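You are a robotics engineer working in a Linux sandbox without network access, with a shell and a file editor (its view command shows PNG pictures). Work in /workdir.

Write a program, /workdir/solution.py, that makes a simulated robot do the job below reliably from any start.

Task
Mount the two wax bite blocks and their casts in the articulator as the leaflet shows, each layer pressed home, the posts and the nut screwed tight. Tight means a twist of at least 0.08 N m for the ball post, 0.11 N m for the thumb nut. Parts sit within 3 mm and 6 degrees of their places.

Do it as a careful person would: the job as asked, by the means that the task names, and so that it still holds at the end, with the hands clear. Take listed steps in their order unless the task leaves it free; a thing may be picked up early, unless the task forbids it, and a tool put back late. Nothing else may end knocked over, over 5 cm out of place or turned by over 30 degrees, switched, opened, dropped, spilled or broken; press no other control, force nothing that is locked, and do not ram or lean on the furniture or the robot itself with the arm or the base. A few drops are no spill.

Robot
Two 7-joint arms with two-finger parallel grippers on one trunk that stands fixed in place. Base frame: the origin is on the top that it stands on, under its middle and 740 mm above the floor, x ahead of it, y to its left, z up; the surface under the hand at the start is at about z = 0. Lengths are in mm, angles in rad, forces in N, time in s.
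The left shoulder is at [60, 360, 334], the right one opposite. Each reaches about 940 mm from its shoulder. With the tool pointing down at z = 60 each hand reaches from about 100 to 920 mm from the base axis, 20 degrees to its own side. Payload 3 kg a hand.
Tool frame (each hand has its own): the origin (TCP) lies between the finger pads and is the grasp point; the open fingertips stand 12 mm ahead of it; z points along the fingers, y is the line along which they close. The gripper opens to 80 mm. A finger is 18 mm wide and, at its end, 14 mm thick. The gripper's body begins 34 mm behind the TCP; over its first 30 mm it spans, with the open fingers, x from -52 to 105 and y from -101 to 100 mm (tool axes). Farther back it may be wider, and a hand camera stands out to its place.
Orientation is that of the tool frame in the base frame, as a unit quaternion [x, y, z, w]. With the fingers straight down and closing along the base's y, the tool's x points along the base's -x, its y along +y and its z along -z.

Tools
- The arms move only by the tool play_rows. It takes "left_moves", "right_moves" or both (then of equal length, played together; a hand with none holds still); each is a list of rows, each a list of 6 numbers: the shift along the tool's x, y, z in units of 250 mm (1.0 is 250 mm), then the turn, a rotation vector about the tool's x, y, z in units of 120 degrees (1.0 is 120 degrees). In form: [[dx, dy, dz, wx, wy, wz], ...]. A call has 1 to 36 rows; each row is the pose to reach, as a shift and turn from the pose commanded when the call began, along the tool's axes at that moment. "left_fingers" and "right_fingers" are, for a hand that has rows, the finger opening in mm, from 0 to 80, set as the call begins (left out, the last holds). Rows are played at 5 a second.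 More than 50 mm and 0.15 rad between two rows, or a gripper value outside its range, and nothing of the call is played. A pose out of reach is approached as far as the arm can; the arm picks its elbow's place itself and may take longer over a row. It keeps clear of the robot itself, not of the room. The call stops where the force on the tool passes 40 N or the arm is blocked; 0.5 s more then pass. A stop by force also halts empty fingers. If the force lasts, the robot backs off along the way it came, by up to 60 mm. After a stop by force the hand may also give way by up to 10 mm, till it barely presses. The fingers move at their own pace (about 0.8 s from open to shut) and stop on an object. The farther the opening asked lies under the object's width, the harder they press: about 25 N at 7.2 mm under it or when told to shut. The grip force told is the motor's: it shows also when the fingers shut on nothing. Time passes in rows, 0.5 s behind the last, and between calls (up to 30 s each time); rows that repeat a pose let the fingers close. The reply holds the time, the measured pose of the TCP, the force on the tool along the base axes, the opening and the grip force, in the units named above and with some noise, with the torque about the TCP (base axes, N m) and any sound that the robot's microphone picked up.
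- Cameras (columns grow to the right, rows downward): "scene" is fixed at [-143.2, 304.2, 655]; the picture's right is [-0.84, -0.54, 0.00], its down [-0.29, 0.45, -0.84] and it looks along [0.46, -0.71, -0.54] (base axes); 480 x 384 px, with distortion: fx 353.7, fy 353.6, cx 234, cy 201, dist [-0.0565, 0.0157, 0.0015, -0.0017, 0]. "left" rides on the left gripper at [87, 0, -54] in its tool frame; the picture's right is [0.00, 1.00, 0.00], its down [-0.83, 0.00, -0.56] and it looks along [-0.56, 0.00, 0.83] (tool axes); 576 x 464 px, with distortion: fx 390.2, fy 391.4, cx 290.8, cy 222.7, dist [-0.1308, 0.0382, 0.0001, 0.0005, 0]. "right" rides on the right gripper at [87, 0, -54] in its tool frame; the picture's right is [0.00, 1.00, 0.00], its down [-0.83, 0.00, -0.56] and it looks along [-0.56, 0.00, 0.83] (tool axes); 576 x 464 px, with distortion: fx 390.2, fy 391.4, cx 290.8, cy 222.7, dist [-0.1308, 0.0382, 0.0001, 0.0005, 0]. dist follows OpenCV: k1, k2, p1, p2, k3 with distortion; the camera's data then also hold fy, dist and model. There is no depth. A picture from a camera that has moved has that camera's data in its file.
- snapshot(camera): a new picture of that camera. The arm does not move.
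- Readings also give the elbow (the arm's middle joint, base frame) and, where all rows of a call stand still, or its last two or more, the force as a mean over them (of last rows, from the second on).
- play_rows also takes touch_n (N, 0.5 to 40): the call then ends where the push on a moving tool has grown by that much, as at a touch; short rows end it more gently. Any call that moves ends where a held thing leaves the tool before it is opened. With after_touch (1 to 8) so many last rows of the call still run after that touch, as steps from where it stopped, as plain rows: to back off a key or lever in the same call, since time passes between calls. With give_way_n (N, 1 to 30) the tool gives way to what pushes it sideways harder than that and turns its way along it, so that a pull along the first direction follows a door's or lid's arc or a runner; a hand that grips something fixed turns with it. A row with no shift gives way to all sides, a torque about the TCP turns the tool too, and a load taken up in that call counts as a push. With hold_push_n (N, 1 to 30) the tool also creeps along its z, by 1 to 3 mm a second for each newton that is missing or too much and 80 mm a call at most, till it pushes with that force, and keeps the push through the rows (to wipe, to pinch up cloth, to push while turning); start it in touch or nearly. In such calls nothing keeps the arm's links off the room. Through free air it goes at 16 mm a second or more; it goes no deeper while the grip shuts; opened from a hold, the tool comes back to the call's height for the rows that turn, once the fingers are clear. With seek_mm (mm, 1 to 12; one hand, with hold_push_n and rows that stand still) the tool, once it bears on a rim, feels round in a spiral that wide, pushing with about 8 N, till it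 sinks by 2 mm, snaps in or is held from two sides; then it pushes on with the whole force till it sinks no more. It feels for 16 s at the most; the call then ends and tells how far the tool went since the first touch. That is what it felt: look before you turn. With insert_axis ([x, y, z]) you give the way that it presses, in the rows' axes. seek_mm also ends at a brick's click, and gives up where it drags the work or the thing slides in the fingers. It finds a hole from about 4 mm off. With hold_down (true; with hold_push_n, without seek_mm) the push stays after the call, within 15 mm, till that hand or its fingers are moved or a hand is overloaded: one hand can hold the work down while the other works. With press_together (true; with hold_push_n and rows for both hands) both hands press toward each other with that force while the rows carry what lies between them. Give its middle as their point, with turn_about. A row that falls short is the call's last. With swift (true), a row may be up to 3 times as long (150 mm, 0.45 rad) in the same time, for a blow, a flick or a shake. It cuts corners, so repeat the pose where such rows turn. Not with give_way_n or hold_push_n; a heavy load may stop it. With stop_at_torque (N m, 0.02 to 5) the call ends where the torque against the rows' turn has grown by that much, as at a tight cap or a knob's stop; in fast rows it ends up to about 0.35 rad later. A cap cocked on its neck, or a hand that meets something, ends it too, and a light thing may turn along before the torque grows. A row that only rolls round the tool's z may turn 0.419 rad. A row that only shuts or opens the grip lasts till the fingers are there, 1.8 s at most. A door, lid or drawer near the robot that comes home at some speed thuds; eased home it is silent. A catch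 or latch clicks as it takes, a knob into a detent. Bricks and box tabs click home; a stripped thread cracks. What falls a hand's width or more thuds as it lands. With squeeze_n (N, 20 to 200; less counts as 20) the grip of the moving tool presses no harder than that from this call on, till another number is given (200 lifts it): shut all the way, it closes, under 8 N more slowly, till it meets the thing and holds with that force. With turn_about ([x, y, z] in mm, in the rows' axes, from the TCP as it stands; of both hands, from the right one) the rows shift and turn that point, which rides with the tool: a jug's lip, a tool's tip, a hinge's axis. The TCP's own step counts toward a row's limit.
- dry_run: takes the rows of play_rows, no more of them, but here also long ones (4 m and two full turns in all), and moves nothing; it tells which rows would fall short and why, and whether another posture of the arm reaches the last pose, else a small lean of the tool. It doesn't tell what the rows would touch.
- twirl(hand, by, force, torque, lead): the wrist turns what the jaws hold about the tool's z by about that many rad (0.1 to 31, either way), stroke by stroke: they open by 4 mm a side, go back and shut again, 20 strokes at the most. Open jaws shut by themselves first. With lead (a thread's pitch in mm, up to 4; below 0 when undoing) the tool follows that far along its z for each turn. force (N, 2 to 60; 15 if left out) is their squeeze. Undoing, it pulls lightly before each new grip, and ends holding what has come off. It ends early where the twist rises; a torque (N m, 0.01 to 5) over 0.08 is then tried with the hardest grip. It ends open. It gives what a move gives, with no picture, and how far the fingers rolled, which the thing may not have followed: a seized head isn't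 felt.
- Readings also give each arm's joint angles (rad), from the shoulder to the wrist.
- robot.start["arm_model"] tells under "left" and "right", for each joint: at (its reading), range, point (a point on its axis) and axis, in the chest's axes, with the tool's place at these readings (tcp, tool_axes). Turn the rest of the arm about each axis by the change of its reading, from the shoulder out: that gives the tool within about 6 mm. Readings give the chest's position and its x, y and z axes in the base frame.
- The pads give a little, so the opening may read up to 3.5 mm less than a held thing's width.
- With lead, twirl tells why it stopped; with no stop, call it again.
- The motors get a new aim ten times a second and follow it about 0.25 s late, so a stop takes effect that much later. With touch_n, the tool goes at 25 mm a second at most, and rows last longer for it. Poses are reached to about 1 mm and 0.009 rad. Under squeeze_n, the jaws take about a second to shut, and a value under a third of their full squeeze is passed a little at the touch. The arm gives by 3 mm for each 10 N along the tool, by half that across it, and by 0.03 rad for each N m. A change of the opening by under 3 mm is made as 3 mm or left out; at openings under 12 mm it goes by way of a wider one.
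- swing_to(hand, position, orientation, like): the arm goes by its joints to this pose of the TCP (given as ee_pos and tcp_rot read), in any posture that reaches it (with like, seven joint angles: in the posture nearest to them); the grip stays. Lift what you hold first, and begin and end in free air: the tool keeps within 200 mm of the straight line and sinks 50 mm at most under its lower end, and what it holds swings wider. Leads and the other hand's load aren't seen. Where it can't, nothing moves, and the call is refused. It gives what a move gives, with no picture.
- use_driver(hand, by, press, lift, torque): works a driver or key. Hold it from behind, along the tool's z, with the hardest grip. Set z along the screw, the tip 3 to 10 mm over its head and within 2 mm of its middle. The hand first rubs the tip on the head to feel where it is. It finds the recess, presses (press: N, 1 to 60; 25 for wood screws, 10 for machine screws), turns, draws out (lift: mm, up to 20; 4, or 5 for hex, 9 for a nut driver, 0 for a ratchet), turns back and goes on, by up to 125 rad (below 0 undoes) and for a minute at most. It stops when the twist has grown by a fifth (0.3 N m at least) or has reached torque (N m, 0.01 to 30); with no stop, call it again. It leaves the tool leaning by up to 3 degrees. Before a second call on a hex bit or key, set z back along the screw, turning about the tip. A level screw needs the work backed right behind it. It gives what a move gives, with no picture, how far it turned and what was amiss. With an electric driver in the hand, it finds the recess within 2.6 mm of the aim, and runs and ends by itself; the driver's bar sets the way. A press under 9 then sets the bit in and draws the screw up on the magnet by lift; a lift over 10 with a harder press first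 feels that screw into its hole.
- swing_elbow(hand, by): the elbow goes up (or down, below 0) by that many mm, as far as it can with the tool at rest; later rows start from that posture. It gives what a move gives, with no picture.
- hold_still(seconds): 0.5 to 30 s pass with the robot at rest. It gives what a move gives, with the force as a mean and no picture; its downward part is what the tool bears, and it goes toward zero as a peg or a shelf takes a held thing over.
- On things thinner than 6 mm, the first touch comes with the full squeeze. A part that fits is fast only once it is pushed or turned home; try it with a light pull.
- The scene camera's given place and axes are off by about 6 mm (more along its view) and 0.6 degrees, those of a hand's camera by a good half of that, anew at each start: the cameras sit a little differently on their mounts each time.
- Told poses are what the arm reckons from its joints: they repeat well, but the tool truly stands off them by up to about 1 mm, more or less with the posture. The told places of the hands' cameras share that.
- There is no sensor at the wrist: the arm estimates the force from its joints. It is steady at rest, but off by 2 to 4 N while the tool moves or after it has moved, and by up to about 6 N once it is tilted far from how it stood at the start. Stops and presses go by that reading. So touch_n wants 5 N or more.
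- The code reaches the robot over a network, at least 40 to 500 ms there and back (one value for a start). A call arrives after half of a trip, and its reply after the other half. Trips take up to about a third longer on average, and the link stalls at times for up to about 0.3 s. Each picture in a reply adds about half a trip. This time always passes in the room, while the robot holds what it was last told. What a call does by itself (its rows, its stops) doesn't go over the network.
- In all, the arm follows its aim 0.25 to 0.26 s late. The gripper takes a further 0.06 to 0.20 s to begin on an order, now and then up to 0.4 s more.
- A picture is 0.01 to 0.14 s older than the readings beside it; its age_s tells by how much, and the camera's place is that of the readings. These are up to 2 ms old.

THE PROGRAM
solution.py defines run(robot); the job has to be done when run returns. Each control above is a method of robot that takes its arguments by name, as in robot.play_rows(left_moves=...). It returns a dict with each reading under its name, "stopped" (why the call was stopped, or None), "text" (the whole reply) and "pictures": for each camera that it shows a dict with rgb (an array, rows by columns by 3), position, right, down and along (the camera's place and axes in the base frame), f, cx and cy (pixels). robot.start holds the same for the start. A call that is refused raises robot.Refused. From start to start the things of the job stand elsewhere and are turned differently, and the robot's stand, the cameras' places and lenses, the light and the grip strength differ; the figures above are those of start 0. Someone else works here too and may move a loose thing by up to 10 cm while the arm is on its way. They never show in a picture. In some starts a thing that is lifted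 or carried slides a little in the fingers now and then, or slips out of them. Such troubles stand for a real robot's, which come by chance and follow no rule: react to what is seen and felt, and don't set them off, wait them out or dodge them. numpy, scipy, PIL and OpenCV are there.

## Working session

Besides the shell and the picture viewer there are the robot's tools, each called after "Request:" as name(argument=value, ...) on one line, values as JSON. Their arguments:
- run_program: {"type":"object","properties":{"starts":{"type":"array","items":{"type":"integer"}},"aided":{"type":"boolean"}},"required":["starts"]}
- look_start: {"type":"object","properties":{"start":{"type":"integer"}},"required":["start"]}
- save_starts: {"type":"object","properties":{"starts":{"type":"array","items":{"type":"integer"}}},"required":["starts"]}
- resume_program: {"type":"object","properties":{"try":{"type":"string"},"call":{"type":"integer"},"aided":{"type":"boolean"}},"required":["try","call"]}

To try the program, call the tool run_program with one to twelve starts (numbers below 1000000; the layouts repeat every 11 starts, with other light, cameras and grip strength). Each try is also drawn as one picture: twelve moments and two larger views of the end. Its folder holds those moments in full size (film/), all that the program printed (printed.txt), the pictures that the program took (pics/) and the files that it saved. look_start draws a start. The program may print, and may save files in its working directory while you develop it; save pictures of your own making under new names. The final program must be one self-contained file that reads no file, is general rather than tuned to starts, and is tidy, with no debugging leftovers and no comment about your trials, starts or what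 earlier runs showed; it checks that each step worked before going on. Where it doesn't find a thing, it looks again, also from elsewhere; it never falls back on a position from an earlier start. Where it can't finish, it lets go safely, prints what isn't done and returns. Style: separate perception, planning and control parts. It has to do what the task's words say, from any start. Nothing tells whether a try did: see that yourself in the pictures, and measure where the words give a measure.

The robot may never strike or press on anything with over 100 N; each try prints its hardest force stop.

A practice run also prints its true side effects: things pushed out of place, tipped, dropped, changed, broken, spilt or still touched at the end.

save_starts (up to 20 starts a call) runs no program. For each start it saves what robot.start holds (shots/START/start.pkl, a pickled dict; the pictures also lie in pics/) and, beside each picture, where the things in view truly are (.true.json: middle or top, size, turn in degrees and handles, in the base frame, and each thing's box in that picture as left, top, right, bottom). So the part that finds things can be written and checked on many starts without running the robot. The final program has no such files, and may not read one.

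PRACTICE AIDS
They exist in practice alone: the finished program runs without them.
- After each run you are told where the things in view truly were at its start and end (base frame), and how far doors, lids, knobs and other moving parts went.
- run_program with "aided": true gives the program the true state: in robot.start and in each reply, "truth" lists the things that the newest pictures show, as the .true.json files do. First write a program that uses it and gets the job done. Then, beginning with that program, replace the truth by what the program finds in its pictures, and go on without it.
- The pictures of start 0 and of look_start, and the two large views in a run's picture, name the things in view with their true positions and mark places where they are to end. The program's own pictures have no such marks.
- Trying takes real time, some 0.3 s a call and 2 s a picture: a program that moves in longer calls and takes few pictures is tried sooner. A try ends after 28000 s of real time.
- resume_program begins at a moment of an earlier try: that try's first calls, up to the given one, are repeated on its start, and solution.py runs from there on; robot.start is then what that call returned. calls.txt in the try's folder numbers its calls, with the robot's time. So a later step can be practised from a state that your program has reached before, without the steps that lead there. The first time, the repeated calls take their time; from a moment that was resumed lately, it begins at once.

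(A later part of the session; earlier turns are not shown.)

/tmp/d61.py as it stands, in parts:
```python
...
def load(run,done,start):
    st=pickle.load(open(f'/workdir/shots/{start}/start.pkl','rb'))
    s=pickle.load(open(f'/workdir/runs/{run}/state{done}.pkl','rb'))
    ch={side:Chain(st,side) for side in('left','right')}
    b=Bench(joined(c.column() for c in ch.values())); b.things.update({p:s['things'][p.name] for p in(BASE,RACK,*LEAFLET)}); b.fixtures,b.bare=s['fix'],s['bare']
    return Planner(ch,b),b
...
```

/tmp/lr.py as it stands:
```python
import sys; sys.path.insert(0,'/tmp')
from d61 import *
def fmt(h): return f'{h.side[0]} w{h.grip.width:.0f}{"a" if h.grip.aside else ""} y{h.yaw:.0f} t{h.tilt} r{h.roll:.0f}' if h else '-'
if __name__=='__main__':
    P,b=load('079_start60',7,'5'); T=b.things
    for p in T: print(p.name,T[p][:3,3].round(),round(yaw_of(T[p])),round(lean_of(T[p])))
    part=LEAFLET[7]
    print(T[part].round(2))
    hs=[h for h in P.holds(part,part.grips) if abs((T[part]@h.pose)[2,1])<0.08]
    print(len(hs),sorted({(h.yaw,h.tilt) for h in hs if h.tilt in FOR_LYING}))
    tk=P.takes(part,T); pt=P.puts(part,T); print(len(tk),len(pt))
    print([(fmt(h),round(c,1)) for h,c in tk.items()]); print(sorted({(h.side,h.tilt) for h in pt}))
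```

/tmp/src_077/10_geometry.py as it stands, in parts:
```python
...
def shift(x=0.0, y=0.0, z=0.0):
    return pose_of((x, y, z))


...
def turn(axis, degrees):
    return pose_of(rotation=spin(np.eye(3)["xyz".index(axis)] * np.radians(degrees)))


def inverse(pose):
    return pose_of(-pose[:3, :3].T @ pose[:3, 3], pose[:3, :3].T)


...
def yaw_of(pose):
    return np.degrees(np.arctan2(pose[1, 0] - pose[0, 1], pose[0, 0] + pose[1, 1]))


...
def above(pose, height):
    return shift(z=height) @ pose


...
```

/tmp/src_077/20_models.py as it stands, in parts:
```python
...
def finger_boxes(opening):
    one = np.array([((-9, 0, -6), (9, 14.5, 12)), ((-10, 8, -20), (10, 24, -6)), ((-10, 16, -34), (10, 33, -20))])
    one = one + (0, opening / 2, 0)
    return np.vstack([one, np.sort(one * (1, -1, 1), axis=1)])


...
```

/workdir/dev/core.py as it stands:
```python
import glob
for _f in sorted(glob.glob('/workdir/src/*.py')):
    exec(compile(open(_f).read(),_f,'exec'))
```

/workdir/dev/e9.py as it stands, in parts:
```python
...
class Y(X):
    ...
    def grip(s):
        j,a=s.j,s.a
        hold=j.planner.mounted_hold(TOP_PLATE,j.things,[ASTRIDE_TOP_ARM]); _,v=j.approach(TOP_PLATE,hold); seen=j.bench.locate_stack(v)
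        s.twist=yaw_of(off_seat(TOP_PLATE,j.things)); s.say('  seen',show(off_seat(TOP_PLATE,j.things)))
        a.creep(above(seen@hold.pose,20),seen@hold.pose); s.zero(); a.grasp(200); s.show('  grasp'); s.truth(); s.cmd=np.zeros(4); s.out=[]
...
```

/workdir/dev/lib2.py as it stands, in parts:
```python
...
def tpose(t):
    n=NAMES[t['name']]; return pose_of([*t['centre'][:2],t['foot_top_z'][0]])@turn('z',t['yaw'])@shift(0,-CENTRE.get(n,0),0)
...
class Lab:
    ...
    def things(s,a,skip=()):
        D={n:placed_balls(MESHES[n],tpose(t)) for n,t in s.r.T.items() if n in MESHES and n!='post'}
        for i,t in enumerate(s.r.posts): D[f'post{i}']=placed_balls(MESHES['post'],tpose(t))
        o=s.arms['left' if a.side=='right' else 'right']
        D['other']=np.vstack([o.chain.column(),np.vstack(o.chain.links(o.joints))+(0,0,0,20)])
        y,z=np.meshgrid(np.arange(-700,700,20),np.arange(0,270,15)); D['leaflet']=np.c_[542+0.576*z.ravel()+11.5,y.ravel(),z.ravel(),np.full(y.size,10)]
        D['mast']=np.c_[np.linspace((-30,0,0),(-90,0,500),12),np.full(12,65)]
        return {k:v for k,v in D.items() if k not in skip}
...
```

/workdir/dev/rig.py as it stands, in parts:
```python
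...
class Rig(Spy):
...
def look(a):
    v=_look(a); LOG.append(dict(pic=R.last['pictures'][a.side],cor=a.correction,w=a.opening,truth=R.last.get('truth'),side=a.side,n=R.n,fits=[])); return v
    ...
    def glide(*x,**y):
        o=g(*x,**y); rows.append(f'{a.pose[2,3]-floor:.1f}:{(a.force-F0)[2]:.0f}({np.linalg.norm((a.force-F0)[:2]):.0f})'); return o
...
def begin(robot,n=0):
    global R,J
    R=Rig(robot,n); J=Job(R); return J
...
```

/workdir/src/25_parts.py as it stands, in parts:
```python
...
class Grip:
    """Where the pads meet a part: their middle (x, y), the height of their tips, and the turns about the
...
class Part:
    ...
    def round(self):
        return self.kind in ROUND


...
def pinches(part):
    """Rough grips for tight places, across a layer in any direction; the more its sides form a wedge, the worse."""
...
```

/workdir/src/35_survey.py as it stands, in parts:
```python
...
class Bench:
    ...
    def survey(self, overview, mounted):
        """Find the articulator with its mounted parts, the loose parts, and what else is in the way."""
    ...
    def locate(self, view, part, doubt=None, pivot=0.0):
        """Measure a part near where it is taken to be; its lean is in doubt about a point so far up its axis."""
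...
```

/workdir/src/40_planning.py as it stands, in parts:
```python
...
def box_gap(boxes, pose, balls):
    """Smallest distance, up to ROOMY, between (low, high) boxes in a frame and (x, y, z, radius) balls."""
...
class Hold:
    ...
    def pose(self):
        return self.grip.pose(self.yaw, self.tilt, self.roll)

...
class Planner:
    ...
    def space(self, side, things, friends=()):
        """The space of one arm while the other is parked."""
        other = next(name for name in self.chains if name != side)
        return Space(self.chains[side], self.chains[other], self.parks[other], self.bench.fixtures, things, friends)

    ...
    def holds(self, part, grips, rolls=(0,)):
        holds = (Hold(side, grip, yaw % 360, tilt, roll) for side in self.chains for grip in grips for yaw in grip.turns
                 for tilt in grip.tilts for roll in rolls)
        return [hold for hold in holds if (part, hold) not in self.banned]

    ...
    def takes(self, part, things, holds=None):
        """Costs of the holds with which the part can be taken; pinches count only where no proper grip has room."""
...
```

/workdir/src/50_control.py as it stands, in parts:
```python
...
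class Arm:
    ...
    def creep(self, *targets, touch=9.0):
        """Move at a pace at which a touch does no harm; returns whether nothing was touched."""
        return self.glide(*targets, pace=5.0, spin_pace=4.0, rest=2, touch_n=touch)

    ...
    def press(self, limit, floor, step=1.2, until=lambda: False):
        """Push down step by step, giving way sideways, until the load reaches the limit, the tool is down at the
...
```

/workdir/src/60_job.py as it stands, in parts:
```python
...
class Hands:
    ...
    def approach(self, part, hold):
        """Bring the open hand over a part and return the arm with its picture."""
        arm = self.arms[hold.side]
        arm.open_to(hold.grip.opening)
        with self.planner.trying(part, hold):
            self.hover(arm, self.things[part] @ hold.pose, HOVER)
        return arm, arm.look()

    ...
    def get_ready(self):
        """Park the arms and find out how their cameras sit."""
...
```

Request:
resume_program(try="083_start100", call=140, aided=true)

```text
start 100: the program ran to its end; ended at 827 s after 220 calls; force stops 0; side effects: none; picture: runs/089_start100/film.png
truly, at the start (base frame, mm): articulator base middle [254.0, -170.0, 12.0], turned -93.0 degrees; articulator top arm middle [475.0, -162.0, 9.0], turned 0.0 degrees; incisal pin middle [399.0, -375.0, 69.0], turned -78.0 degrees; white-topped mounting plate middle [216.0, -39.0, 13.0], turned -92.0 degrees; horseshoe master cast middle [317.0, -34.0, 14.0], turned -95.0 degrees; horseshoe bite block middle [418.0, -25.0, 10.0], turned -84.0 degrees; palate bite block middle [205.0, -299.0, 10.0], turned -110.0 degrees; keyed master cast middle [321.0, -295.0, 13.0], turned -88.0 degrees; blue-topped mounting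 plate middle [410.0, -295.0, 19.0], turned -89.0 degrees; ball post middle [295.0, -397.0, 64.0], turned 102.0 degrees; ball post middle [349.0, -386.0, 64.0], turned 102.0 degrees; incisal table middle [150.0, 20.0, 7.0], turned 93.0 degrees; thumb nut middle [430.0, 44.0, 8.0], turned 108.0 degrees; bite leaflet middle [642.0, -160.0, 133.0], turned -90.0 degrees; post holder middle [349.0, -386.0, 17.0], turned -78.0 degrees; orange towel middle [251.0, -583.0, 18.0], its own corners [[272.0, -569.0, 3.0], [321.0, -685.0, 12.0], [185.0, -613.0, 6.0], [235.0, -440.0, 3.0]], 34% lying open
truly, at the end (base frame, mm): articulator base middle [254.0, -170.0, 12.0], turned -93.0 degrees; articulator top arm middle [475.0, -162.0, 9.0], turned 0.0 degrees; incisal pin middle [399.0, -375.0, 69.0], turned -78.0 degrees; white-topped mounting plate middle [259.0, -171.0, 26.0], turned -93.0 degrees; horseshoe master cast middle [258.0, -170.0, 47.0], turned -93.0 degrees; horseshoe bite block middle [252.0, -170.0, 64.0], turned -93.0 degrees; palate bite block middle [190.0, -413.0, 10.0], turned -67.0 degrees; keyed master cast middle [229.0, -10.0, 13.0], turned -88.0 degrees; blue-topped mounting plate middle [410.0, -295.0, 19.0], turned -89.0 degrees; ball post middle [160.0, -40.0, 58.0], turned -100.0 degrees; ball post middle [349.0, -386.0, 64.0], turned 102.0 degrees; incisal table middle [150.0, 20.0, 7.0], turned 93.0 degrees; thumb nut middle [430.0, 44.0, 8.0], turned 108.0 degrees; orange towel middle [251.0, -583.0, 18.0], its own corners [[272.0, -569.0, 3.0], [321.0, -685.0, 12.0], [185.0, -613.0, 6.0], [235.0, -440.0, 3.0]], 34% lying open; post holder middle [349.0, -386.0, 17.0], turned -78.0 degrees
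Trying again: the hand did not get down to the palate bite block.
Trying again: the left arm cannot go down there.
Trying again: the hand did not get down to the palate bite block.
Trying again: the fingers did not close on the palate bite block as they should.
Trying again: the left arm cannot get there.
Trying again: there is no room to take the palate bite block and put it on.
Trying again: the left arm cannot get there.
art]),'loose',j.loose_fits(part))
                            ~~~~~~^^^^^^^^
  File "/workdir/src/60_job.py", line 268, in mount
    self.put_on(self.bring(part))
                ~~~~~~~~~~^^^^^^
  File "/workdir/src/60_job.py", line 297, in bring
    raise Setback(f"there is no room to take the {part.name} and put it on")
core.Setback: there is no room to take the palate bite block and put it on

826s 3 snaps 0 pops 0 thuds whip 1,0,-0 y0 | horc -0,-0,-0 y0 | horb 0,-1,-0 y0 | palb 247,-50,-74 y26 | keyc -159,-37,-87 y5 | blup 117,157,-108 y4 | posp 161,37,-7 | posp -75,-170,-13 | inct -184,-51,-13 | topa -22,215,-120 y93 | thun -223,160,-136 | incp 197,219,-20 t3
```

```bash
cd /workdir; grep -v "fit locate\|fit camera\|inspect\|press over" runs/089_start100/trace.txt | cut -c1-170 | grep -v "^ \|^Trace" | tail -32
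```

```text
[170 701s] ===== palate bite block
[170 701s] towards_mounting palate bite block . -> <palate bite block 7.8 l w66 y240 t-14 r0 > l w66 y240 t-14 r0 @[320.  -10.    0.  -67.7   0. ]>
[170 701s] take palate bite block l w66 y240 t-14 r0
[172 724s]    ! refused swing_to: it found no way there; nothing moved
[173 724s]    ! dry left hand would fall short: row 8 (row 8: the arm would meet the other arm; short by 65.0 mm and 2.164 rad; another posture of the arm reaches the las
[173 724s] SETBACK the left arm cannot get there
[174 724s]    ! refused swing_to: it found no way there; nothing moved
[175 724s]    ! dry left hand would fall short: row 8 (row 8: the arm would meet the other arm; short by 65.0 mm and 2.164 rad; another posture of the arm reaches the las
[175 724s] SETBACK the left arm cannot get there
[175 724s] come_clear
[175 724s] survey (white-topped plate, horseshoe cast, horseshoe bite block)
[188 743s] ===== palate bite block
[188 743s] towards_mounting palate bite block . -> <palate bite block inf - > - @None>
[188 743s] SETBACK there is no room to take the palate bite block and put it on
[188 743s] come_clear
[188 743s] survey (white-topped plate, horseshoe cast, horseshoe bite block)
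[202 783s] ===== palate bite block
[202 783s] towards_mounting palate bite block . -> <palate bite block 7.6 l w66 y240 t-14 r0 > l w66 y240 t-14 r0 @[320.  -20.    0.  -68.2   0. ]>
[202 783s] take palate bite block l w66 y240 t-14 r0
[204 806s]    ! refused swing_to: it found no way there; nothing moved
[205 806s]    ! dry left hand would fall short: row 8 (row 8: the arm would meet the other arm; short by 65.0 mm and 2.182 rad; another posture of the arm reaches the las
[205 806s] SETBACK the left arm cannot get there
[206 806s]    ! refused swing_to: it found no way there; nothing moved
[207 806s]    ! dry left hand would fall short: row 8 (row 8: the arm would meet the other arm; short by 65.0 mm and 2.182 rad; another posture of the arm reaches the las
[207 806s] SETBACK the left arm cannot get there
[207 806s] come_clear
[207 806s] survey (white-topped plate, horseshoe cast, horseshoe bite block)
[220 826s] ===== palate bite block
[220 826s] towards_mounting palate bite block . -> <palate bite block inf - > - @None>
[220 826s] SETBACK there is no room to take the palate bite block and put it on
[220 826s] come_clear
core.Setback: there is no room to take the palate bite block and put it on
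```

```bash
cd /workdir; grep -h "take palate\|out of reach\|! dry\|grasp\|fit locate " runs/089_start100/trace.txt runs/088_start100/trace.txt runs/085_start100/trace.txt | cut -c1-200 | grep -A3 "take pal" | grep -v "^--" | sed 's/left hand out of reach, approached as far as the arm can//' | head -40; cat > /tmp/fg.py <<'E'
import sys,time; sys.path.insert(0,'/tmp')
from why2 import *
P,b=load('084_start100',3,'1'); T=b.things; part=LEAFLET[3]; q=shift(187.5,-377,0)@turn('z',-118)@shift(0,-4.5,0)
print(q[:3,3],T[part][:3,3])
sp=P.space('left',T,[part])
for h in P.holds(part,pinches(part)):
    if fmt(h) in sys.argv[1:]:
        t=T[part]@h.pose; print(fmt(h),'palm',[round(box_gap(PALM_BOXES[i:i+1],t,sp.body),1) for i in range(8)],'cam',round(box_gap(CAMERA_BOXES,t,sp.body),1),'fingers',[round(box_gap(finger_boxes(h.grip.opening)[[i,i+3]],t,sp.body),1) for i in range(3)])
E
python /tmp/fg.py "l w65 y315 t-31 r0" "l w49 y330 t-26 r0" "l w56 y330 t-31 r0" "l w49 y330 t-31 r0" "l w50 y165 t47 r0" "l w50 y165 t53 r0"
```

```text
[77 444s] take palate bite block l w65 y315 t-31 r0
[83 475s]      fit locate s=0.55 n=465 d=[ 3.  -2.  -0.1 -0.  -0.1  0.7]
[84 477s]    ! : row 5 (row 5: the arm would meet the robot's body; short by 7.0 mm and 0.0 rad)
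[100 503s] take palate bite block l w56 y330 t-31 r0
[105 540s]    ! dry left hand would fall short: row 1 (row 1: the arm would meet the robot's body; short by 44.0 mm and 0.0 rad; another posture of the arm reaches the last pose)
[121 566s] take palate bite block l w56 y330 t-26 r0
[127 600s]      fit locate s=0.60 n=445 d=[ 2.6 -1.4  0.6 -0.1 -0.   0.7]
[128 603s]    ! : row 3 (row 3: the arm would meet the robot's body; short by 4.0 mm and 0.0 rad)
[144 629s] take palate bite block l w49 y330 t-26 r0
[150 663s]      fit locate s=0.60 n=429 d=[ 2.5 -1.1  0.3 -0.1 -0.1  0.5]
[153 672s]    grasp w=0.7 f=15.4
[170 701s] take palate bite block l w66 y240 t-14 r0
[173 724s]    ! dry left hand would fall short: row 8 (row 8: the arm would meet the other arm; short by 65.0 mm and 2.164 rad; another posture of the arm reaches the last pose)
[175 724s]    ! dry left hand would fall short: row 8 (row 8: the arm would meet the other arm; short by 65.0 mm and 2.164 rad; another posture of the arm reaches the last pose)
[202 783s] take palate bite block l w66 y240 t-14 r0
[205 806s]    ! dry left hand would fall short: row 8 (row 8: the arm would meet the other arm; short by 65.0 mm and 2.182 rad; another posture of the arm reaches the last pose)
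[207 806s]    ! dry left hand would fall short: row 8 (row 8: the arm would meet the other arm; short by 65.0 mm and 2.182 rad; another posture of the arm reaches the last pose)
[34 342s]      fit locate s=0.83 n=335 d=[ 1.  -1.6 -0.7  0.   0.   0.3]
[77 445s] take palate bite block l w65 y315 t-31 r0
[82 460s]      fit locate s=0.57 n=476 d=[ 2.8 -2.  -0.6  0.  -0.1  0.3]
[83 463s]    ! : row 5 (row 5: the arm would meet the robot's body; short by 6.0 mm and 0.0 rad)
[84 465s]    ! : row 8 (row 8: the arm would meet the robot's body; short by 5.0 mm and 0.0 rad)
[78 439s] take palate bite block l w49 y330 t-26 r0
[84 468s]      fit locate s=0.62 n=426 d=[ 2.4 -1.   0.5 -0.1 -0.1  1. ]
[87 478s]    grasp w=0.4 f=35.1
[ 183.52673583 -374.88737797    0.        ] [ 186.95106289 -374.30956763   -1.14031087]
l w65 y315 t-31 r0 palm [19.7, 24.0, 23.3, 5.0, 24.0, 24.0, 24.0, 24.0] cam 24.0 fingers [5.4, 12.5, 20.4]
l w56 y330 t-31 r0 palm [11.1, 19.0, 20.2, 9.3, 24.0, 24.0, 24.0, 24.0] cam 24.0 fingers [2.9, 7.1, 13.1]
l w49 y330 t-26 r0 palm [16.4, 22.1, 22.4, 11.1, 24.0, 24.0, 24.0, 24.0] cam 24.0 fingers [12.0, 15.2, 20.1]
l w49 y330 t-31 r0 palm [20.1, 24.0, 24.0, 15.8, 24.0, 24.0, 24.0, 24.0] cam 24.0 fingers [11.9, 16.2, 22.2]
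l w50 y165 t47 r0 palm [5.2, 19.8, 24.0, 24.0, 24.0, 24.0, 24.0, 24.0] cam 3.0 fingers [-1.9, 2.8, 8.8]
l w50 y165 t53 r0 palm [9.3, 24.0, 24.0, 24.0, 24.0, 24.0, 24.0, 24.0] cam 10.1 fingers [-1.9, 4.0, 10.8]
```

```bash
cd /workdir; cat > solution.py <<'E'
import sys; sys.path.insert(0,'/workdir/dev')
from rig import *
def run(robot):
    j=begin(robot); P=j.planner; R=j.arms['left'].robot
    try:
        j.get_ready(); j.survey([])
        for part,z,tests in((LEAFLET[3],20.3,[((0,8),90,47,(0,40)),((0,-2),90,-31,(30,0)),((0,17),0,53,(-30,0)),((9,10),45,-31,(30,0)),((0,-2),0,53,(0,-30)),((0,17),0,-26,(-20,20))]),(LEAFLET[0],20,[((0,0),0,47,(0,-25)),((0,-8),0,-31,(-25,0))]),(LEAFLET[1],27,[((0,-14),0,47,(-20,0)),((0,0),0,-26,(20,0))])):
            for pt,yaw,tilt,d in tests:
                g=Grip((*pt,z),tuple((yaw+k)%360 for k in range(0,360,45)),0,0,rough=True,tilts=(tilt,)); q=j.things[part]; goal=q@shift(*d)
                tk=P.takes(part,j.things,P.holds(part,[g])); tk={h:c for h,c in tk.items() if P.takes(part,{**j.things,part:goal},[h])}
                if not tk: print('skip'); continue
                h=min(tk,key=tk.get); a,v=j.approach(part,h); q=j.bench.locate(v,part); q0=tpose(R.T[part.kind]); tool=q@h.pose
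                a.creep(above(tool,6)); F0=a.force; L=a.press(5,tool[2,3]-10); zz=a.pose[2,3]-tool[2,3]
                a.glide(shift(*q[:3,:3]@(*d,0))@a.pose,pace=3,rest=2); F=a.force-F0; a.creep(above(a.pose,50),touch=20); a.look()
                q1=tpose(R.T[part.kind]); j.things[part]=q1; o=inverse(q0)@q1
                print(part.kind[:3],pt,h.yaw,tilt,'want',d,'got',o[:2,3].round(),round(yaw_of(o)),'z',round(zz,1),'F',L[2].round(),F.round(),R.T[part.kind].get('tilt'))
    except Exception: traceback.print_exc(file=OUT); print(traceback.format_exc()[-400:])
E
```

```text
(no output)
```

Request:
run_program(starts=[7], aided=true)

```text
start 7: the program ran to its end; ended at 304 s after 177 calls; force stops 0; side effects: none; picture: runs/090_start7/film.png
truly, at the start (base frame, mm): articulator base middle [272.0, -153.0, 12.0], turned -88.0 degrees; articulator top arm middle [475.0, -162.0, 9.0], turned 0.0 degrees; incisal pin middle [344.0, -370.0, 69.0], turned -87.0 degrees; white-topped mounting plate middle [178.0, -25.0, 13.0], turned -72.0 degrees; horseshoe master cast middle [329.0, -7.0, 14.0], turned -96.0 degrees; horseshoe bite block middle [417.0, -26.0, 10.0], turned -107.0 degrees; palate bite block middle [127.0, -206.0, 10.0], turned -66.0 degrees; keyed master cast middle [334.0, -283.0, 13.0], turned -86.0 degrees; blue-topped mounting plate middle [424.0, -332.0, 19.0], turned -103.0 degrees; ball post middle [237.0, -375.0, 64.0], turned 93.0 degrees; ball post middle [292.0, -372.0, 64.0], turned 93.0 degrees; incisal table middle [175.0, 51.0, 7.0], turned 79.0 degrees; thumb nut middle [418.0, 82.0, 8.0], turned 111.0 degrees; bite leaflet middle [647.0, -173.0, 133.0], turned -90.0 degrees; post holder middle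 [292.0, -372.0, 17.0], turned -87.0 degrees; orange towel middle [251.0, -583.0, 18.0], its own corners [[272.0, -569.0, 3.0], [321.0, -685.0, 12.0], [185.0, -613.0, 6.0], [235.0, -440.0, 3.0]], 34% lying open
truly, at the end (base frame, mm): articulator base middle [272.0, -153.0, 12.0], turned -88.0 degrees; articulator top arm middle [475.0, -162.0, 9.0], turned 0.0 degrees; incisal pin middle [344.0, -370.0, 69.0], turned -87.0 degrees; white-topped mounting plate middle [150.0, -3.0, 13.0], turned -74.0 degrees; horseshoe master cast middle [330.0, -9.0, 14.0], turned -96.0 degrees; horseshoe bite block middle [417.0, -26.0, 10.0], turned -107.0 degrees; palate bite block middle [136.0, -231.0, 10.0], turned -66.0 degrees; keyed master cast middle [334.0, -283.0, 13.0], turned -86.0 degrees; blue-topped mounting plate middle [424.0, -332.0, 19.0], turned -103.0 degrees; ball post middle [237.0, -375.0, 64.0], turned 93.0 degrees; ball post middle [292.0, -372.0, 64.0], turned 93.0 degrees; incisal table middle [175.0, 51.0, 7.0], turned 79.0 degrees; thumb nut middle [418.0, 82.0, 8.0], turned 111.0 degrees; waxed lower denture middle [340.0, 130.0, 11.0], turned -84.0 degrees; blue stone cast middle [244.0, 130.0, 11.0], turned -95.0 degrees; flask ring middle [372.0, 255.0, 23.0], turned -93.0 degrees
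pal (0, 8) 135 47 want (0, 40) got [-0. -1.] -1 z -0.0 F 7.0 [-2. -1. -0.] 0
pal (0, -2) 315 -31 want (30, 0) got [28. -1.] -1 z -1.2 F 6.0 [-2.  4.  8.] 0
pal (0, 17) 180 53 want (-30, 0) got [-20.  -1.] 1 z -0.0 F 12.0 [ 0. -3. 11.] 0
pal (9, 10) 315 -31 want (30, 0) got [27.  0.] -1 z -0.1 F 6.0 [-1.  3.  6.] 0
skip
pal (0, 17) 270 -26 want (-20, 20) got [-8.  0.] 2 z 0.6 F 6.0 [-0.  0. -2.] 0
whi (0, 0) 0 47 want (0, -25) got [ -6. -19.] 0 z -0.5 F 6.0 [1. 0. 6.] 0
whi (0, -8) 225 -31 want (-25, 0) got [-23.  -1.] -2 z 0.6 F 6.0 [-0. -3.  3.] 0
hor (0, -14) 45 47 want (-20, 0) got [-19.   1.] 0 z -1.3 F 8.0 [-0. -5.  5.] 0
hor (0, 0) 225 -26 want (20, 0) got [21.  0.] 0 z -0.5 F 6.0 [0. 3. 8.] 0
```

```bash
cd /workdir; ls; wc -l src/*.py; ls runs 2>/dev/null | tail -5; ls /tmp/*.py
```

```text
dev
pics
runs
shots
solution.py
src
start0
   198 src/10_geometry.py
   102 src/20_models.py
   198 src/25_parts.py
   197 src/30_vision.py
   123 src/33_detect.py
   240 src/35_survey.py
   447 src/40_planning.py
   133 src/50_control.py
   450 src/60_job.py
  2088 total
086_start7
087_start7
088_start100
089_start100
090_start7
/tmp/a.py
/tmp/c.py
/tmp/col.py
/tmp/d.py
/tmp/d100.py
/tmp/d61.py
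/tmp/drops.py
/tmp/e.py
/tmp/e1.py
/tmp/ed1.py
/tmp/ev.py
/tmp/ev2.py
/tmp/feas.py
/tmp/fg.py
/tmp/g.py
/tmp/k.py
/tmp/lr.py
/tmp/lr2.py
/tmp/lv.py
/tmp/ly.py
/tmp/m.py
/tmp/mc.py
/tmp/mc2.py
/tmp/mc3.py
/tmp/mv.py
/tmp/next.py
/tmp/o.py
/tmp/p.py
/tmp/pe.py
/tmp/pin.py
/tmp/pin2.py
/tmp/pin3.py
/tmp/pin4.py
/tmp/pr.py
/tmp/pv.py
/tmp/r.py
/tmp/rt.py
/tmp/rt2.py
/tmp/snd.py
/tmp/sp.py
/tmp/st.py
/tmp/sv.py
/tmp/v.py
/tmp/w.py
/tmp/w2.py
/tmp/why2.py
```

```bash
cd /workdir; cat src/40_planning.py
```

```text
# ----------------------------------------------------------------------------------------------
# Planning: postures, clearance, routes and the choice of a grip
# ----------------------------------------------------------------------------------------------

TIGHT, ROOMY, HOVER = 3.0, 24.0, 50.0


class Chain:
    """Kinematics of one arm. The methods work on many postures at once."""

    SWIVELS = (0.0, 0.5, -0.5, 1.0, -1.0)

    def __init__(self, start, side):
        model = start["arm_model"][side]
        chest = pose_of(start["chest position"], np.array(start["chest axes"]).T)
        self.rest, self.limits = np.array(model["at"]), np.array(model["range"])
        self.points, self.axes = apply(chest, model["point"]), unit(np.array(model["axis"]) @ chest[:3, :3].T)
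        self.tool = chest @ pose_of(model["tcp"], Rotation.from_matrix(np.array(model["tool_axes"]).T).as_matrix())
        self.shoulder = self.points[1]
        ahead = self.forward([0, 0, 0, 2, 0, 1.1, 0])[0][0, :3, 3] - self.shoulder
        self.facing = np.arctan2(ahead[1], ahead[0])

    def forward(self, joints):
        """Tool poses, and a point on and the direction of each joint's axis."""
        change = np.atleast_2d(joints) - self.rest
        frame, points, axes = np.tile(np.eye(4), (len(change), 1, 1)), [], []
        for point, axis, angles in zip(self.points, self.axes, change.T):
            points.append(frame[:, :3, :3] @ point + frame[:, :3, 3])
            axes.append(frame[:, :3, :3] @ axis)
            link = np.tile(np.eye(4), (len(change), 1, 1))
            link[:, :3, :3] = Rotation.from_rotvec(np.outer(angles, axis)).as_matrix()
            link[:, :3, 3] = point - link[:, :3, :3] @ point
            frame = frame @ link
        return frame @ self.tool, np.stack(points, 1), np.stack(axes, 1)

    def solve(self, tools, joints):
        """Postures near the given ones, with the third joint kept, and the strain of each (infinite if unsolved)."""
        tools, joints = np.reshape(tools, (-1, 4, 4)), np.array(joints, float, ndmin=2)
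        low, high = self.limits[:, 0] + 0.02, self.limits[:, 1] - 0.02
        for _ in range(22):
            reached, points, axes = self.forward(joints)
            twist = Rotation.from_matrix(tools[:, :3, :3] @ reached[:, :3, :3].transpose(0, 2, 1)).as_rotvec()
            error = np.c_[(tools - reached)[:, :3, 3] / 300, twist]
            if np.abs(error).max() < 1e-4:
                break
            slopes = np.dstack([np.cross(axes, reached[:, None, :3, 3] - points) / 300, axes])
            slopes[:, 2] = 0
            normal = slopes.transpose(0, 2, 1) @ slopes + 1e-3 * np.eye(6)
            step = (slopes @ np.linalg.solve(normal, error[..., None]))[..., 0]
            joints = np.clip(joints + step / np.maximum(1, 2.5 * np.abs(step).max(1, keepdims=True)), low, high)
        return joints, np.where(np.abs(error).max(1) < 1e-3, self.strain(joints), np.inf)

    def strain(self, joints):
        """Cost of being near a joint's limit, near full stretch or twisted."""
        slack = np.minimum(joints - self.limits[:, 0], self.limits[:, 1] - joints)
        slack[:, 3] = np.minimum(slack[:, 3], (joints[:, 3] - 0.5) / 2)
        cramp = np.maximum(0, 1 - slack / (0.3, 0.3, 0.3, 0.2, 0.3, 0.3, 0.4))
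        return 3 * (cramp ** 2).sum(1) + np.abs(joints[:, 2]) + 0.2 * np.abs(joints[:, 4])

    def postures(self, *stages):
        """For each tool pose of the first stage, the easiest posture from which the later stages are in reach."""
        stages = [np.repeat(np.reshape(stage, (-1, 4, 4)), len(self.SWIVELS), 0) for stage in stages]
        tools = stages[0]
        wrists = tools[:, :3, 3] - 200 * tools[:, :3, 2] - self.shoulder
        joints = np.tile([0, 0, 0, 2.2, 0, 0.95, 0], (len(tools), 1))
        joints[:, 2] = np.tile(self.SWIVELS, len(tools) // len(self.SWIVELS))
        joints[:, 0] = (np.arctan2(wrists[:, 1], wrists[:, 0]) - self.facing) * np.sign(self.axes[0, 2]) - joints[:, 2]
        guess, _, axes = self.forward(joints)
        roll = np.arctan2((np.cross(guess[:, :3, 1], tools[:, :3, 1]) * axes[:, 6]).sum(1),
                          (guess[:, :3, 1] * tools[:, :3, 1]).sum(1))
        middle = self.limits[6].mean()
        joints[:, 6] = middle + np.radians(wrap(np.degrees(roll - middle)))
        joints, strain = self.solve(tools, joints)
        later = joints.copy()
        for stage in stages[1:]:
            fit = np.isfinite(strain)
            if fit.any():
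                later[fit], more = self.solve(stage[fit], later[fit])
                strain[fit] = np.maximum(strain[fit], more)
        strain = strain.reshape(-1, len(self.SWIVELS))
        best = strain.argmin(1) + np.arange(len(strain)) * len(self.SWIVELS)
        return joints[best], strain.min(1)

    def column(self):
        """Balls (x, y, z, radius) that fill the room which the robot keeps free round this arm's pedestal."""
        return np.c_[np.linspace(self.shoulder * (1, 1, 0), self.shoulder, 12), np.full(12, 101)]

    def links(self, joints):
        """Balls that fill the shoulder and upper arm, and balls that fill the forearm and, last, the wrist."""
        tool, (_, shoulder, bend, elbow, _, wrist, hand), axes = (item[0] for item in self.forward(joints))
        upper = np.vstack([np.linspace(shoulder - 60 * axes[1], shoulder + 60 * axes[1], 3), np.linspace(shoulder, bend, 6)])
        lower = np.vstack([np.linspace(elbow, wrist, 7), wrist + 65 * axes[5], hand - 85 * tool[:3, 2], hand - 125 * tool[:3, 2]])
        return np.c_[upper, np.full(len(upper), 60)], np.c_[lower, np.full(len(lower), 50)]

    def bulk(self, joints):
        """Balls that fill the whole arm with its hand, and a margin."""
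        hand = apply(self.forward(joints)[0][0], [(0, -70, -70), (0, 70, -70), (70, 0, -70), (0, 0, -25)])
        return joined([*self.links(joints), np.c_[hand, np.full(len(hand), 50)]]) + (0, 0, 0, 20)


def box_gap(boxes, pose, balls):
    """Smallest distance, up to ROOMY, between (low, high) boxes in a frame and (x, y, z, radius) balls."""
    local, reach = apply(inverse(pose), balls[:, :3]), balls[:, 3:] + ROOMY
    near = ((local > boxes[:, 0].min(0) - reach) & (local < boxes[:, 1].max(0) + reach)).all(1)
    beyond = np.maximum(boxes[:, 0] - local[near, None], local[near, None] - boxes[:, 1])
    gaps = np.linalg.norm(np.maximum(beyond, 0), axis=2) + np.minimum(beyond.max(2), 0)
    return float((gaps - balls[near, 3:]).min(initial=ROOMY))


def ball_gap(first, second):
    return float((cdist(first[:, :3], second[:, :3]) - first[:, 3:] - second[:, 3]).min(initial=np.inf))


def lowest(boxes, pose):
    return float((boxes * pose[2, :3]).min(1).sum(1).min() + pose[2, 3])


def crowding(gap):
    return np.where(gap > TIGHT, 5 * np.maximum(0, 1 - gap / ROOMY) ** 2, np.inf)


class Space:
    """What one arm has to keep clear of. Friends are things whose place is well known and that the fingers may touch."""

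    def __init__(self, chain, partner, partner_joints, fixtures, things, friends=()):
        self.chain = chain
        balls = {part: placed_balls(part.mesh, pose) for part, pose in things.items()}
        self.friends = joined(balls[part] for part in balls if part in friends)
        self.strangers = joined([fixtures, *(balls[part] for part in balls if part not in friends)])
        self.room = joined([self.friends, self.strangers])
        self.columns = joined([chain.column(), partner.column()])
        self.body = joined([self.columns, partner.bulk(partner_joints)])
        self.tall = joined([self.room[self.room[:, 2] + self.room[:, 3] > 50], partner.bulk(partner_joints)])

    def body_gap(self, tool):
        return min(box_gap(PALM_BOXES, tool, self.body), box_gap(CAMERA_BOXES, tool, self.body) + 9)

    def hand_gap(self, tool, opening):
        known = min(lowest(HAND_BOXES, tool), box_gap(HAND_BOXES, tool, self.friends), self.body_gap(tool))
        return min(max(known, 2 * known - TIGHT), box_gap(HAND_BOXES, tool, self.strangers),
                   2 * box_gap(finger_boxes(opening), tool, self.strangers))

    def arm_gap(self, joints):
        upper, lower = self.chain.links(joints)
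        return min(ball_gap(np.vstack([upper, lower]), self.tall), ball_gap(lower[-4:], self.columns), lower[:, 2].min() - 50)

    def carry_gap(self, tool, opening, load):
        """The room round hand and load; load is None or (mesh, its pose in the tool)."""
        shapes = [(gripper_boxes(opening), tool)]
        if load:
            shapes.append((np.array([(load[0].points.min(0), load[0].points.max(0))]), tool @ load[1]))
        return min(min(lowest(*shape), box_gap(*shape, self.room), box_gap(*shape, self.body)) for shape in shapes)

    def way_gap(self, joints, opening, load):
        return min(self.arm_gap(joints) + 4, self.carry_gap(self.chain.forward(joints)[0][0], opening, load))

    def stances(self, tools, opening, rise):
        """Cost (infinite if impossible) of working at each tool pose, and the posture so much above it."""
        tools, gaps = np.reshape(tools, (-1, 4, 4)), []
        for tool in tools:
            gap = self.hand_gap(tool, opening)
            for z in np.linspace(rise, 0, 2 + int(rise / 40), endpoint=False) if gap > TIGHT else ():
                gap = min(gap, self.hand_gap(shift(z=z) @ tool, opening))
            gaps.append(gap)
        gaps, costs, joints = np.array(gaps), np.full(len(tools), np.inf), np.zeros((len(tools), 7))
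        clear = gaps > TIGHT
        if clear.any():
            joints[clear], costs[clear] = self.chain.postures(*(shift(z=z) @ tools[clear] for z in (rise, rise / 2, 0)))
            reached = np.flatnonzero(np.isfinite(costs))
            for index, low in zip(reached, self.chain.solve(tools[reached], joints[reached])[0] if len(reached) else ()):
                gaps[index] = min(gaps[index], self.arm_gap(joints[index]), self.arm_gap(low))
        return costs + crowding(gaps), joints

    def way_up(self, joints, height, aside, opening, load):
        """A posture with room round the tool, at this height or above and about so far aside, that is reached in a
        straight line; or None."""
        tool = self.chain.forward(joints)[0][0]
        least = min(self.way_gap(joints, opening, load) - 2, 10)
        top = shift(*aside) @ (at_height(tool, height) if tool[2, 3] < height - 10 else tool)
        offsets = [(0, 0), *(reach * spin((0, 0, np.radians(yaw)))[:2, 0] for reach in (25, 60, 120) for yaw in range(0, 360, 45))]
        offsets.sort(key=lambda offset: np.hypot(*offset) / 12 - self.carry_gap(shift(*offset) @ top, opening, load))
        for offset in offsets:
            end = shift(*offset) @ top
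            tools = [between(tool, end, share) for share in np.linspace(0, 1, int(distance(tool, end) / 15) + 2)[1:]]
            found, strain = self.chain.solve(tools, np.tile(joints, (len(tools), 1)))
            if np.isfinite(strain).all() and all(self.way_gap(posture, opening, load) > least for posture in found):
                return found[-1]
        return None

    def route(self, start, goal, opening, load=None):
        """Two postures: rise from the start to the first, swing to the second and sink to the goal. None if there is no way."""
        best, room = None, 12.0
        for aside, height in itertools.product(((0, 0), (60, 0), (0, 60), (0, -60)), (0, 110, 150, 200, 260, 330, 420)):
            ends = [self.way_up(joints, height, aside, opening, load) for joints in (start, goal)]
            if ends[0] is not None and ends[1] is not None:
                steps = np.linspace(*ends, int(np.abs(ends[1] - ends[0]).max() / 0.04) + 3)
                gap = min(self.way_gap(joints, opening, load) for joints in steps)
                if gap > room:
                    best, room = ends, gap
            if room > ROOMY - 3 or (best and height > 400):
                break
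        return best


@dataclass(frozen=True)
class Hold:
    """One way for one hand to hold a part."""
    side: str
    grip: Grip
    yaw: float
    tilt: float
    roll: float = 0.0

    @property
    def pose(self):
        return self.grip.pose(self.yaw, self.tilt, self.roll)

    @property
    def cost(self):
        return self.grip.cost + abs(self.tilt) / 50 + abs(self.roll) / 5


@dataclass
class Move:
    """Take a part in one hold and bring it to the goal in the other; they differ in yaw only for round parts."""
    part: Part
    cost: float = np.inf
    take: Hold = None
    put: Hold = None
    goal: np.ndarray = None


def cheapest(part, moves):
    return min(moves, key=lambda move: move.cost, default=Move(part))


class Planner:
    """Chooses holds, resting places and a place for the base. Things are given as {part: pose}."""

    EASY = 4.0

    def __init__(self, chains, bench):
        self.chains, self.bench, self.banned = chains, bench, set()
        self.parks = {side: chain.postures(shift(280, chain.shoulder[1], 700) @ DOWN)[0][0] for side, chain in chains.items()}

    def space(self, side, things, friends=()):
        """The space of one arm while the other is parked."""
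        other = next(name for name in self.chains if name != side)
        return Space(self.chains[side], self.chains[other], self.parks[other], self.bench.fixtures, things, friends)

    @contextlib.contextmanager
    def trying(self, part, hold):
        """If the arm turns out to be blocked in this hold, neither it nor one much like it is chosen again."""
        try:
            yield
        except Blocked:
            self.banned |= {(part, replace(hold, yaw=(hold.yaw + step) % 360)) for step in (-10, 0, 10)}
            raise

    def holds(self, part, grips, rolls=(0,)):
        holds = (Hold(side, grip, yaw % 360, tilt, roll) for side in self.chains for grip in grips for yaw in grip.turns
                 for tilt in grip.tilts for roll in rolls)
        return [hold for hold in holds if (part, hold) not in self.banned]

    def rate(self, holds, pose, things, friends, rise):
        """Costs of those holds that are possible on a part at this pose."""
        costs, spaces = {}, {side: self.space(side, things, friends) for side in {hold.side for hold in holds}}
        for (side, grip), group in itertools.groupby(holds, lambda hold: (hold.side, hold.grip)):
            group = list(group)
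            found = spaces[side].stances([pose @ hold.pose for hold in group], grip.opening, rise)[0]
            costs.update({hold: cost for hold, cost in zip(group, found) if np.isfinite(cost)})
        return costs

    def takes(self, part, things, holds=None):
        """Costs of the holds with which the part can be taken; pinches count only where no proper grip has room."""
        if holds is None:
            return (self.takes(part, things, self.holds(part, part.grips, part.rolls))
                    or self.takes(part, things, self.holds(part, pinches(part))))
        if lies(things[part]):
            holds = [hold for hold in holds if abs((things[part] @ hold.pose)[2, 1]) < 0.08]
        friends = [part, *(before(part) if on_articulator(part, things) else ())]
        costs = self.rate(holds, things[part], things, friends, lift_height(part, things))
        return {hold: cost + hold.cost for hold, cost in costs.items()}

    def puts(self, part, things):
        """Costs of the holds with which the part can be brought to its seat."""
        holds = self.holds(part, [grip for grip in part.grips if not grip.rough])
        return self.rate(holds, seat_of(part, things), without(things, part), before(part), approach_height(part))

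    def turning(self, part, things):
        """The easiest upright hold on a screw that stands on its stud, and the stroke for which there is room."""
        holds = [hold for hold in self.holds(part, part.grips) if not hold.tilt]
        costs = self.rate(holds, seat_of(part, things), without(things, part), before(part), HOVER)
        strokes = {(hold, stroke): 60 / stroke + max(costs.get(replace(hold, yaw=(hold.yaw - step) % 360), np.inf)
                                                     for step in range(0, stroke + 1, 10))
                   for hold in costs for stroke in (30, 60, 80)}
        if not np.isfinite(list(strokes.values())).any():
            raise Setback(f"there is no room to turn the {part.name}")
        return min(strokes, key=strokes.get)

    def mounted_hold(self, part, things, grips):
        """The easiest hold with one of these grips on a part that sits on the articulator."""
        friends = [BASE, *(other for other in LEAFLET if on_articulator(other, things))]
        costs = self.rate(self.holds(part, grips), things[part], things, friends, HOVER)
        if not costs:
            raise Setback(f"there is no room to get at the {part.name}")
        return min(costs, key=lambda hold: costs[hold] + hold.cost)

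    @staticmethod
    def pair(part, takes, puts, goal):
        """The cheapest move that these takes and puts allow."""
        def key(hold):
            return replace(hold, yaw=0) if part.round else hold
        best = {key(hold): hold for hold in sorted(puts, key=puts.get, reverse=True)}
        return cheapest(part, (Move(part, cost + puts[best[key(hold)]], hold, best[key(hold)], goal)
                               for hold, cost in takes.items() if key(hold) in best))

    def relay(self, part, things, later, fits=lambda spot: True):
        """A move to a fitting spot from where the part is easy to mount when the things stand as they will later."""
        takes, puts, best = self.takes(part, things), self.puts(part, later), Move(part)
        fallen = lies(things[part])
        if not takes or not puts or (part is PIN and not fallen):
            return best
        onwards = {hold: cost + hold.cost for hold, cost in puts.items()}
        firsts, seconds = varied(takes, 5 if part.round else 10), varied(onwards, 5 if part.round else 40)
        least = min(takes.values()) + min(onwards.values())
        if fallen:
            seconds = self.holds(part, [grip for grip in part.grips if grip.tilts == FOR_LYING])
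        elif part.round:
            firsts, seconds = ([replace(hold, yaw=(hold.yaw + step) % 360) for hold in holds for step in range(0, 360, 60)]
                               for holds in (firsts, seconds))
        for tried, spot in enumerate(filter(fits, self.bench.free_spots(part, things, later))):
            move = self.pair(part, takes, self.rate(firsts, spot, {**things, part: spot}, [part], HOVER), spot)
            if move.cost < best.cost:
                onward = self.pair(part, self.takes(part, {**later, part: spot}, seconds), puts, spot)
                best = cheapest(part, [best, replace(move, cost=move.cost + onward.cost)])
            if best.cost < least + 0.5 + tried / 8:
                break
        return best

    def resting_place(self, part, origin, hold, things):
        """Where and how to put a part back: where it was taken, but a post on the mat, as its hole is a close fit."""
        if lies(origin):
            return origin, hold
        spots = self.bench.free_spots(part, things)[:4] if part.kind == "post" else ()
        holds, others = [replace(hold, yaw=yaw) for yaw in range(0, 360, 30)], without(things, part)
        move = cheapest(part, (self.pair(part, {hold: 0}, self.rate(holds, spot, others, (), HOVER), spot) for spot in spots))
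        return (move.goal, move.put) if move.put else (level(origin), hold)

    def unblock(self, part, things, worth):
        """A move that takes a loose neighbour out of the hand's way to the part, if all that costs less than worth."""
        loose = [other for other in LEAFLET[LEAFLET.index(part) + 1:] if other is not PIN]

        def clear(hold, other, pose):
            return box_gap(gripper_boxes(hold.grip.opening), things[part] @ hold.pose, placed_balls(other.mesh, pose)) > 12

        takes = self.takes(part, {thing: pose for thing, pose in things.items() if thing not in loose})
        ways = [(cost + sum(5 if other.kind == "post" else 2 for other in blockers), hold, blockers) for hold, cost in takes.items()
                for blockers in [[other for other in loose if not clear(hold, other, things[other])]] if blockers]
        for cost, hold, blockers in sorted(ways, key=lambda way: way[0])[:5]:
            for other in blockers if cost < worth else ():
                move = self.relay(other, things, assembled(other, things), functools.partial(clear, hold, other))
                if move.cost < worth + self.EASY:
                    return move
        return Move(part)

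    def set_free(self, part, things):
        """A move that takes away a later part which mounting this one would shut in."""
        after = {**things, part: seat_of(part, things)}
        for other in LEAFLET[LEAFLET.index(part) + 1:]:
            if other.round or distance(things[other], things[BASE]) > 200:
                continue
            then = min(self.takes(other, after).values(), default=np.inf)
            if then > self.EASY - 1 and min(self.takes(other, things).values(), default=np.inf) < then - 1:
                move = self.relay(other, things, assembled(other, things))
                if move.take:
                    return move
        return Move(part)

    def towards_mounting(self, part, things):
        """The next move: of the part to its seat, or of any part to a spot where that makes things easier."""
        early = self.set_free(part, things)
        if early.take:
            return early
        takes = self.takes(part, things)
        move = self.pair(part, takes, self.puts(part, things), seat_of(part, things))
        if move.cost > self.EASY:
            clearing = self.unblock(part, things, min(takes.values(), default=np.inf) - 0.5)
            if clearing.take:
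                return clearing
            detour = self.relay(part, things, things)
            move = detour if detour.cost + 1.0 < move.cost else move
        return move

    def screwing_strain(self, bases):
        """For each pose of the base, how hard it is to hold its screws from straight above."""
        tools = np.array([[[base @ part.seat @ part.grips[0].pose(yaw, 0) for yaw in ALONG]
                           for part in LEAFLET if part.torque] for base in bases])
        strains = [chain.postures(above(tools, HOVER), tools)[1].reshape(tools.shape[:3]) for chain in self.chains.values()]
        return np.min(strains, (0, 3)).sum(1)

    def towards_room(self, things):
        """If the base stands too near an arm for screwing: a drag of it, or a move of what lies in the way of that."""
        base = things[BASE]
        if self.screwing_strain([base])[0] < 2:
            return Move(BASE)
        goals = [base @ shift(x, y) @ turn("z", yaw) for x in range(-30, 31, 10) for y in range(40, 141, 20) for yaw in (-10, 0, 10)]
        others = {part: placed_balls(part.mesh, pose) for part, pose in without(things, BASE).items()}
        fixtures, ways = self.bench.fixtures[np.linalg.norm(self.bench.fixtures[:, :3] - base[:3, 3], axis=1) < 330], []
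        for goal, strain in zip(goals, self.screwing_strain(goals)):
            swept = joined(placed_balls(BASE.mesh, between(base, goal, share))[::3] for share in (0.25, 0.5, 0.75, 1))
            if np.isfinite(strain) and ball_gap(swept, fixtures) > 50:
                gaps = {part: ball_gap(swept, balls) for part, balls in others.items()}
                tight = sum(2.0 if gap < 10 else float(crowding(gap)) for gap in gaps.values())
                ways.append((strain + tight + distance(base, goal) / 200, goal, [part for part in gaps if gaps[part] < 10]))
        for _, goal, blockers in sorted(ways, key=lambda way: way[0])[:8]:
            moved = {**things, BASE: goal}
            move = (self.relay(blockers[0], things, assembled(blockers[0], moved)) if blockers else
                    self.pair(BASE, self.takes(BASE, things), self.takes(BASE, moved), goal))
            if move.take:
                return move
        return Move(BASE)


def varied(costs, count):
    """The cheapest holds, one of each hand, grip, direction and kind of tilt."""
    best = {(hold.side, hold.grip, hold.yaw // 45, round(hold.tilt / 22)): hold for hold in sorted(costs, key=costs.get, reverse=True)}
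    return sorted(best.values(), key=costs.get)[:count]


def hops(tool, play):
    """The tool pose, and others in a honeycomb round it; first those along the camera's view, which is measured worst."""
    across = np.degrees(np.arctan2(tool[1, 1], tool[0, 1]))
    rings = ((1, (90, 270, 30, 210, 150, 330)), (1.73, range(0, 360, 60)), (2, (90, 270))) if play else ()
    return [tool, *(shift(*apply(turn("z", across + yaw), (reach * play, 0, 0))) @ tool for reach, yaws in rings for yaw in yaws)]


def approach_height(part):
    """From how high above its seat a part has to come straight down."""
    return part.lead_in + 30


def lift_height(part, things):
    return approach_height(part) if on_articulator(part, things) else HOVER
```

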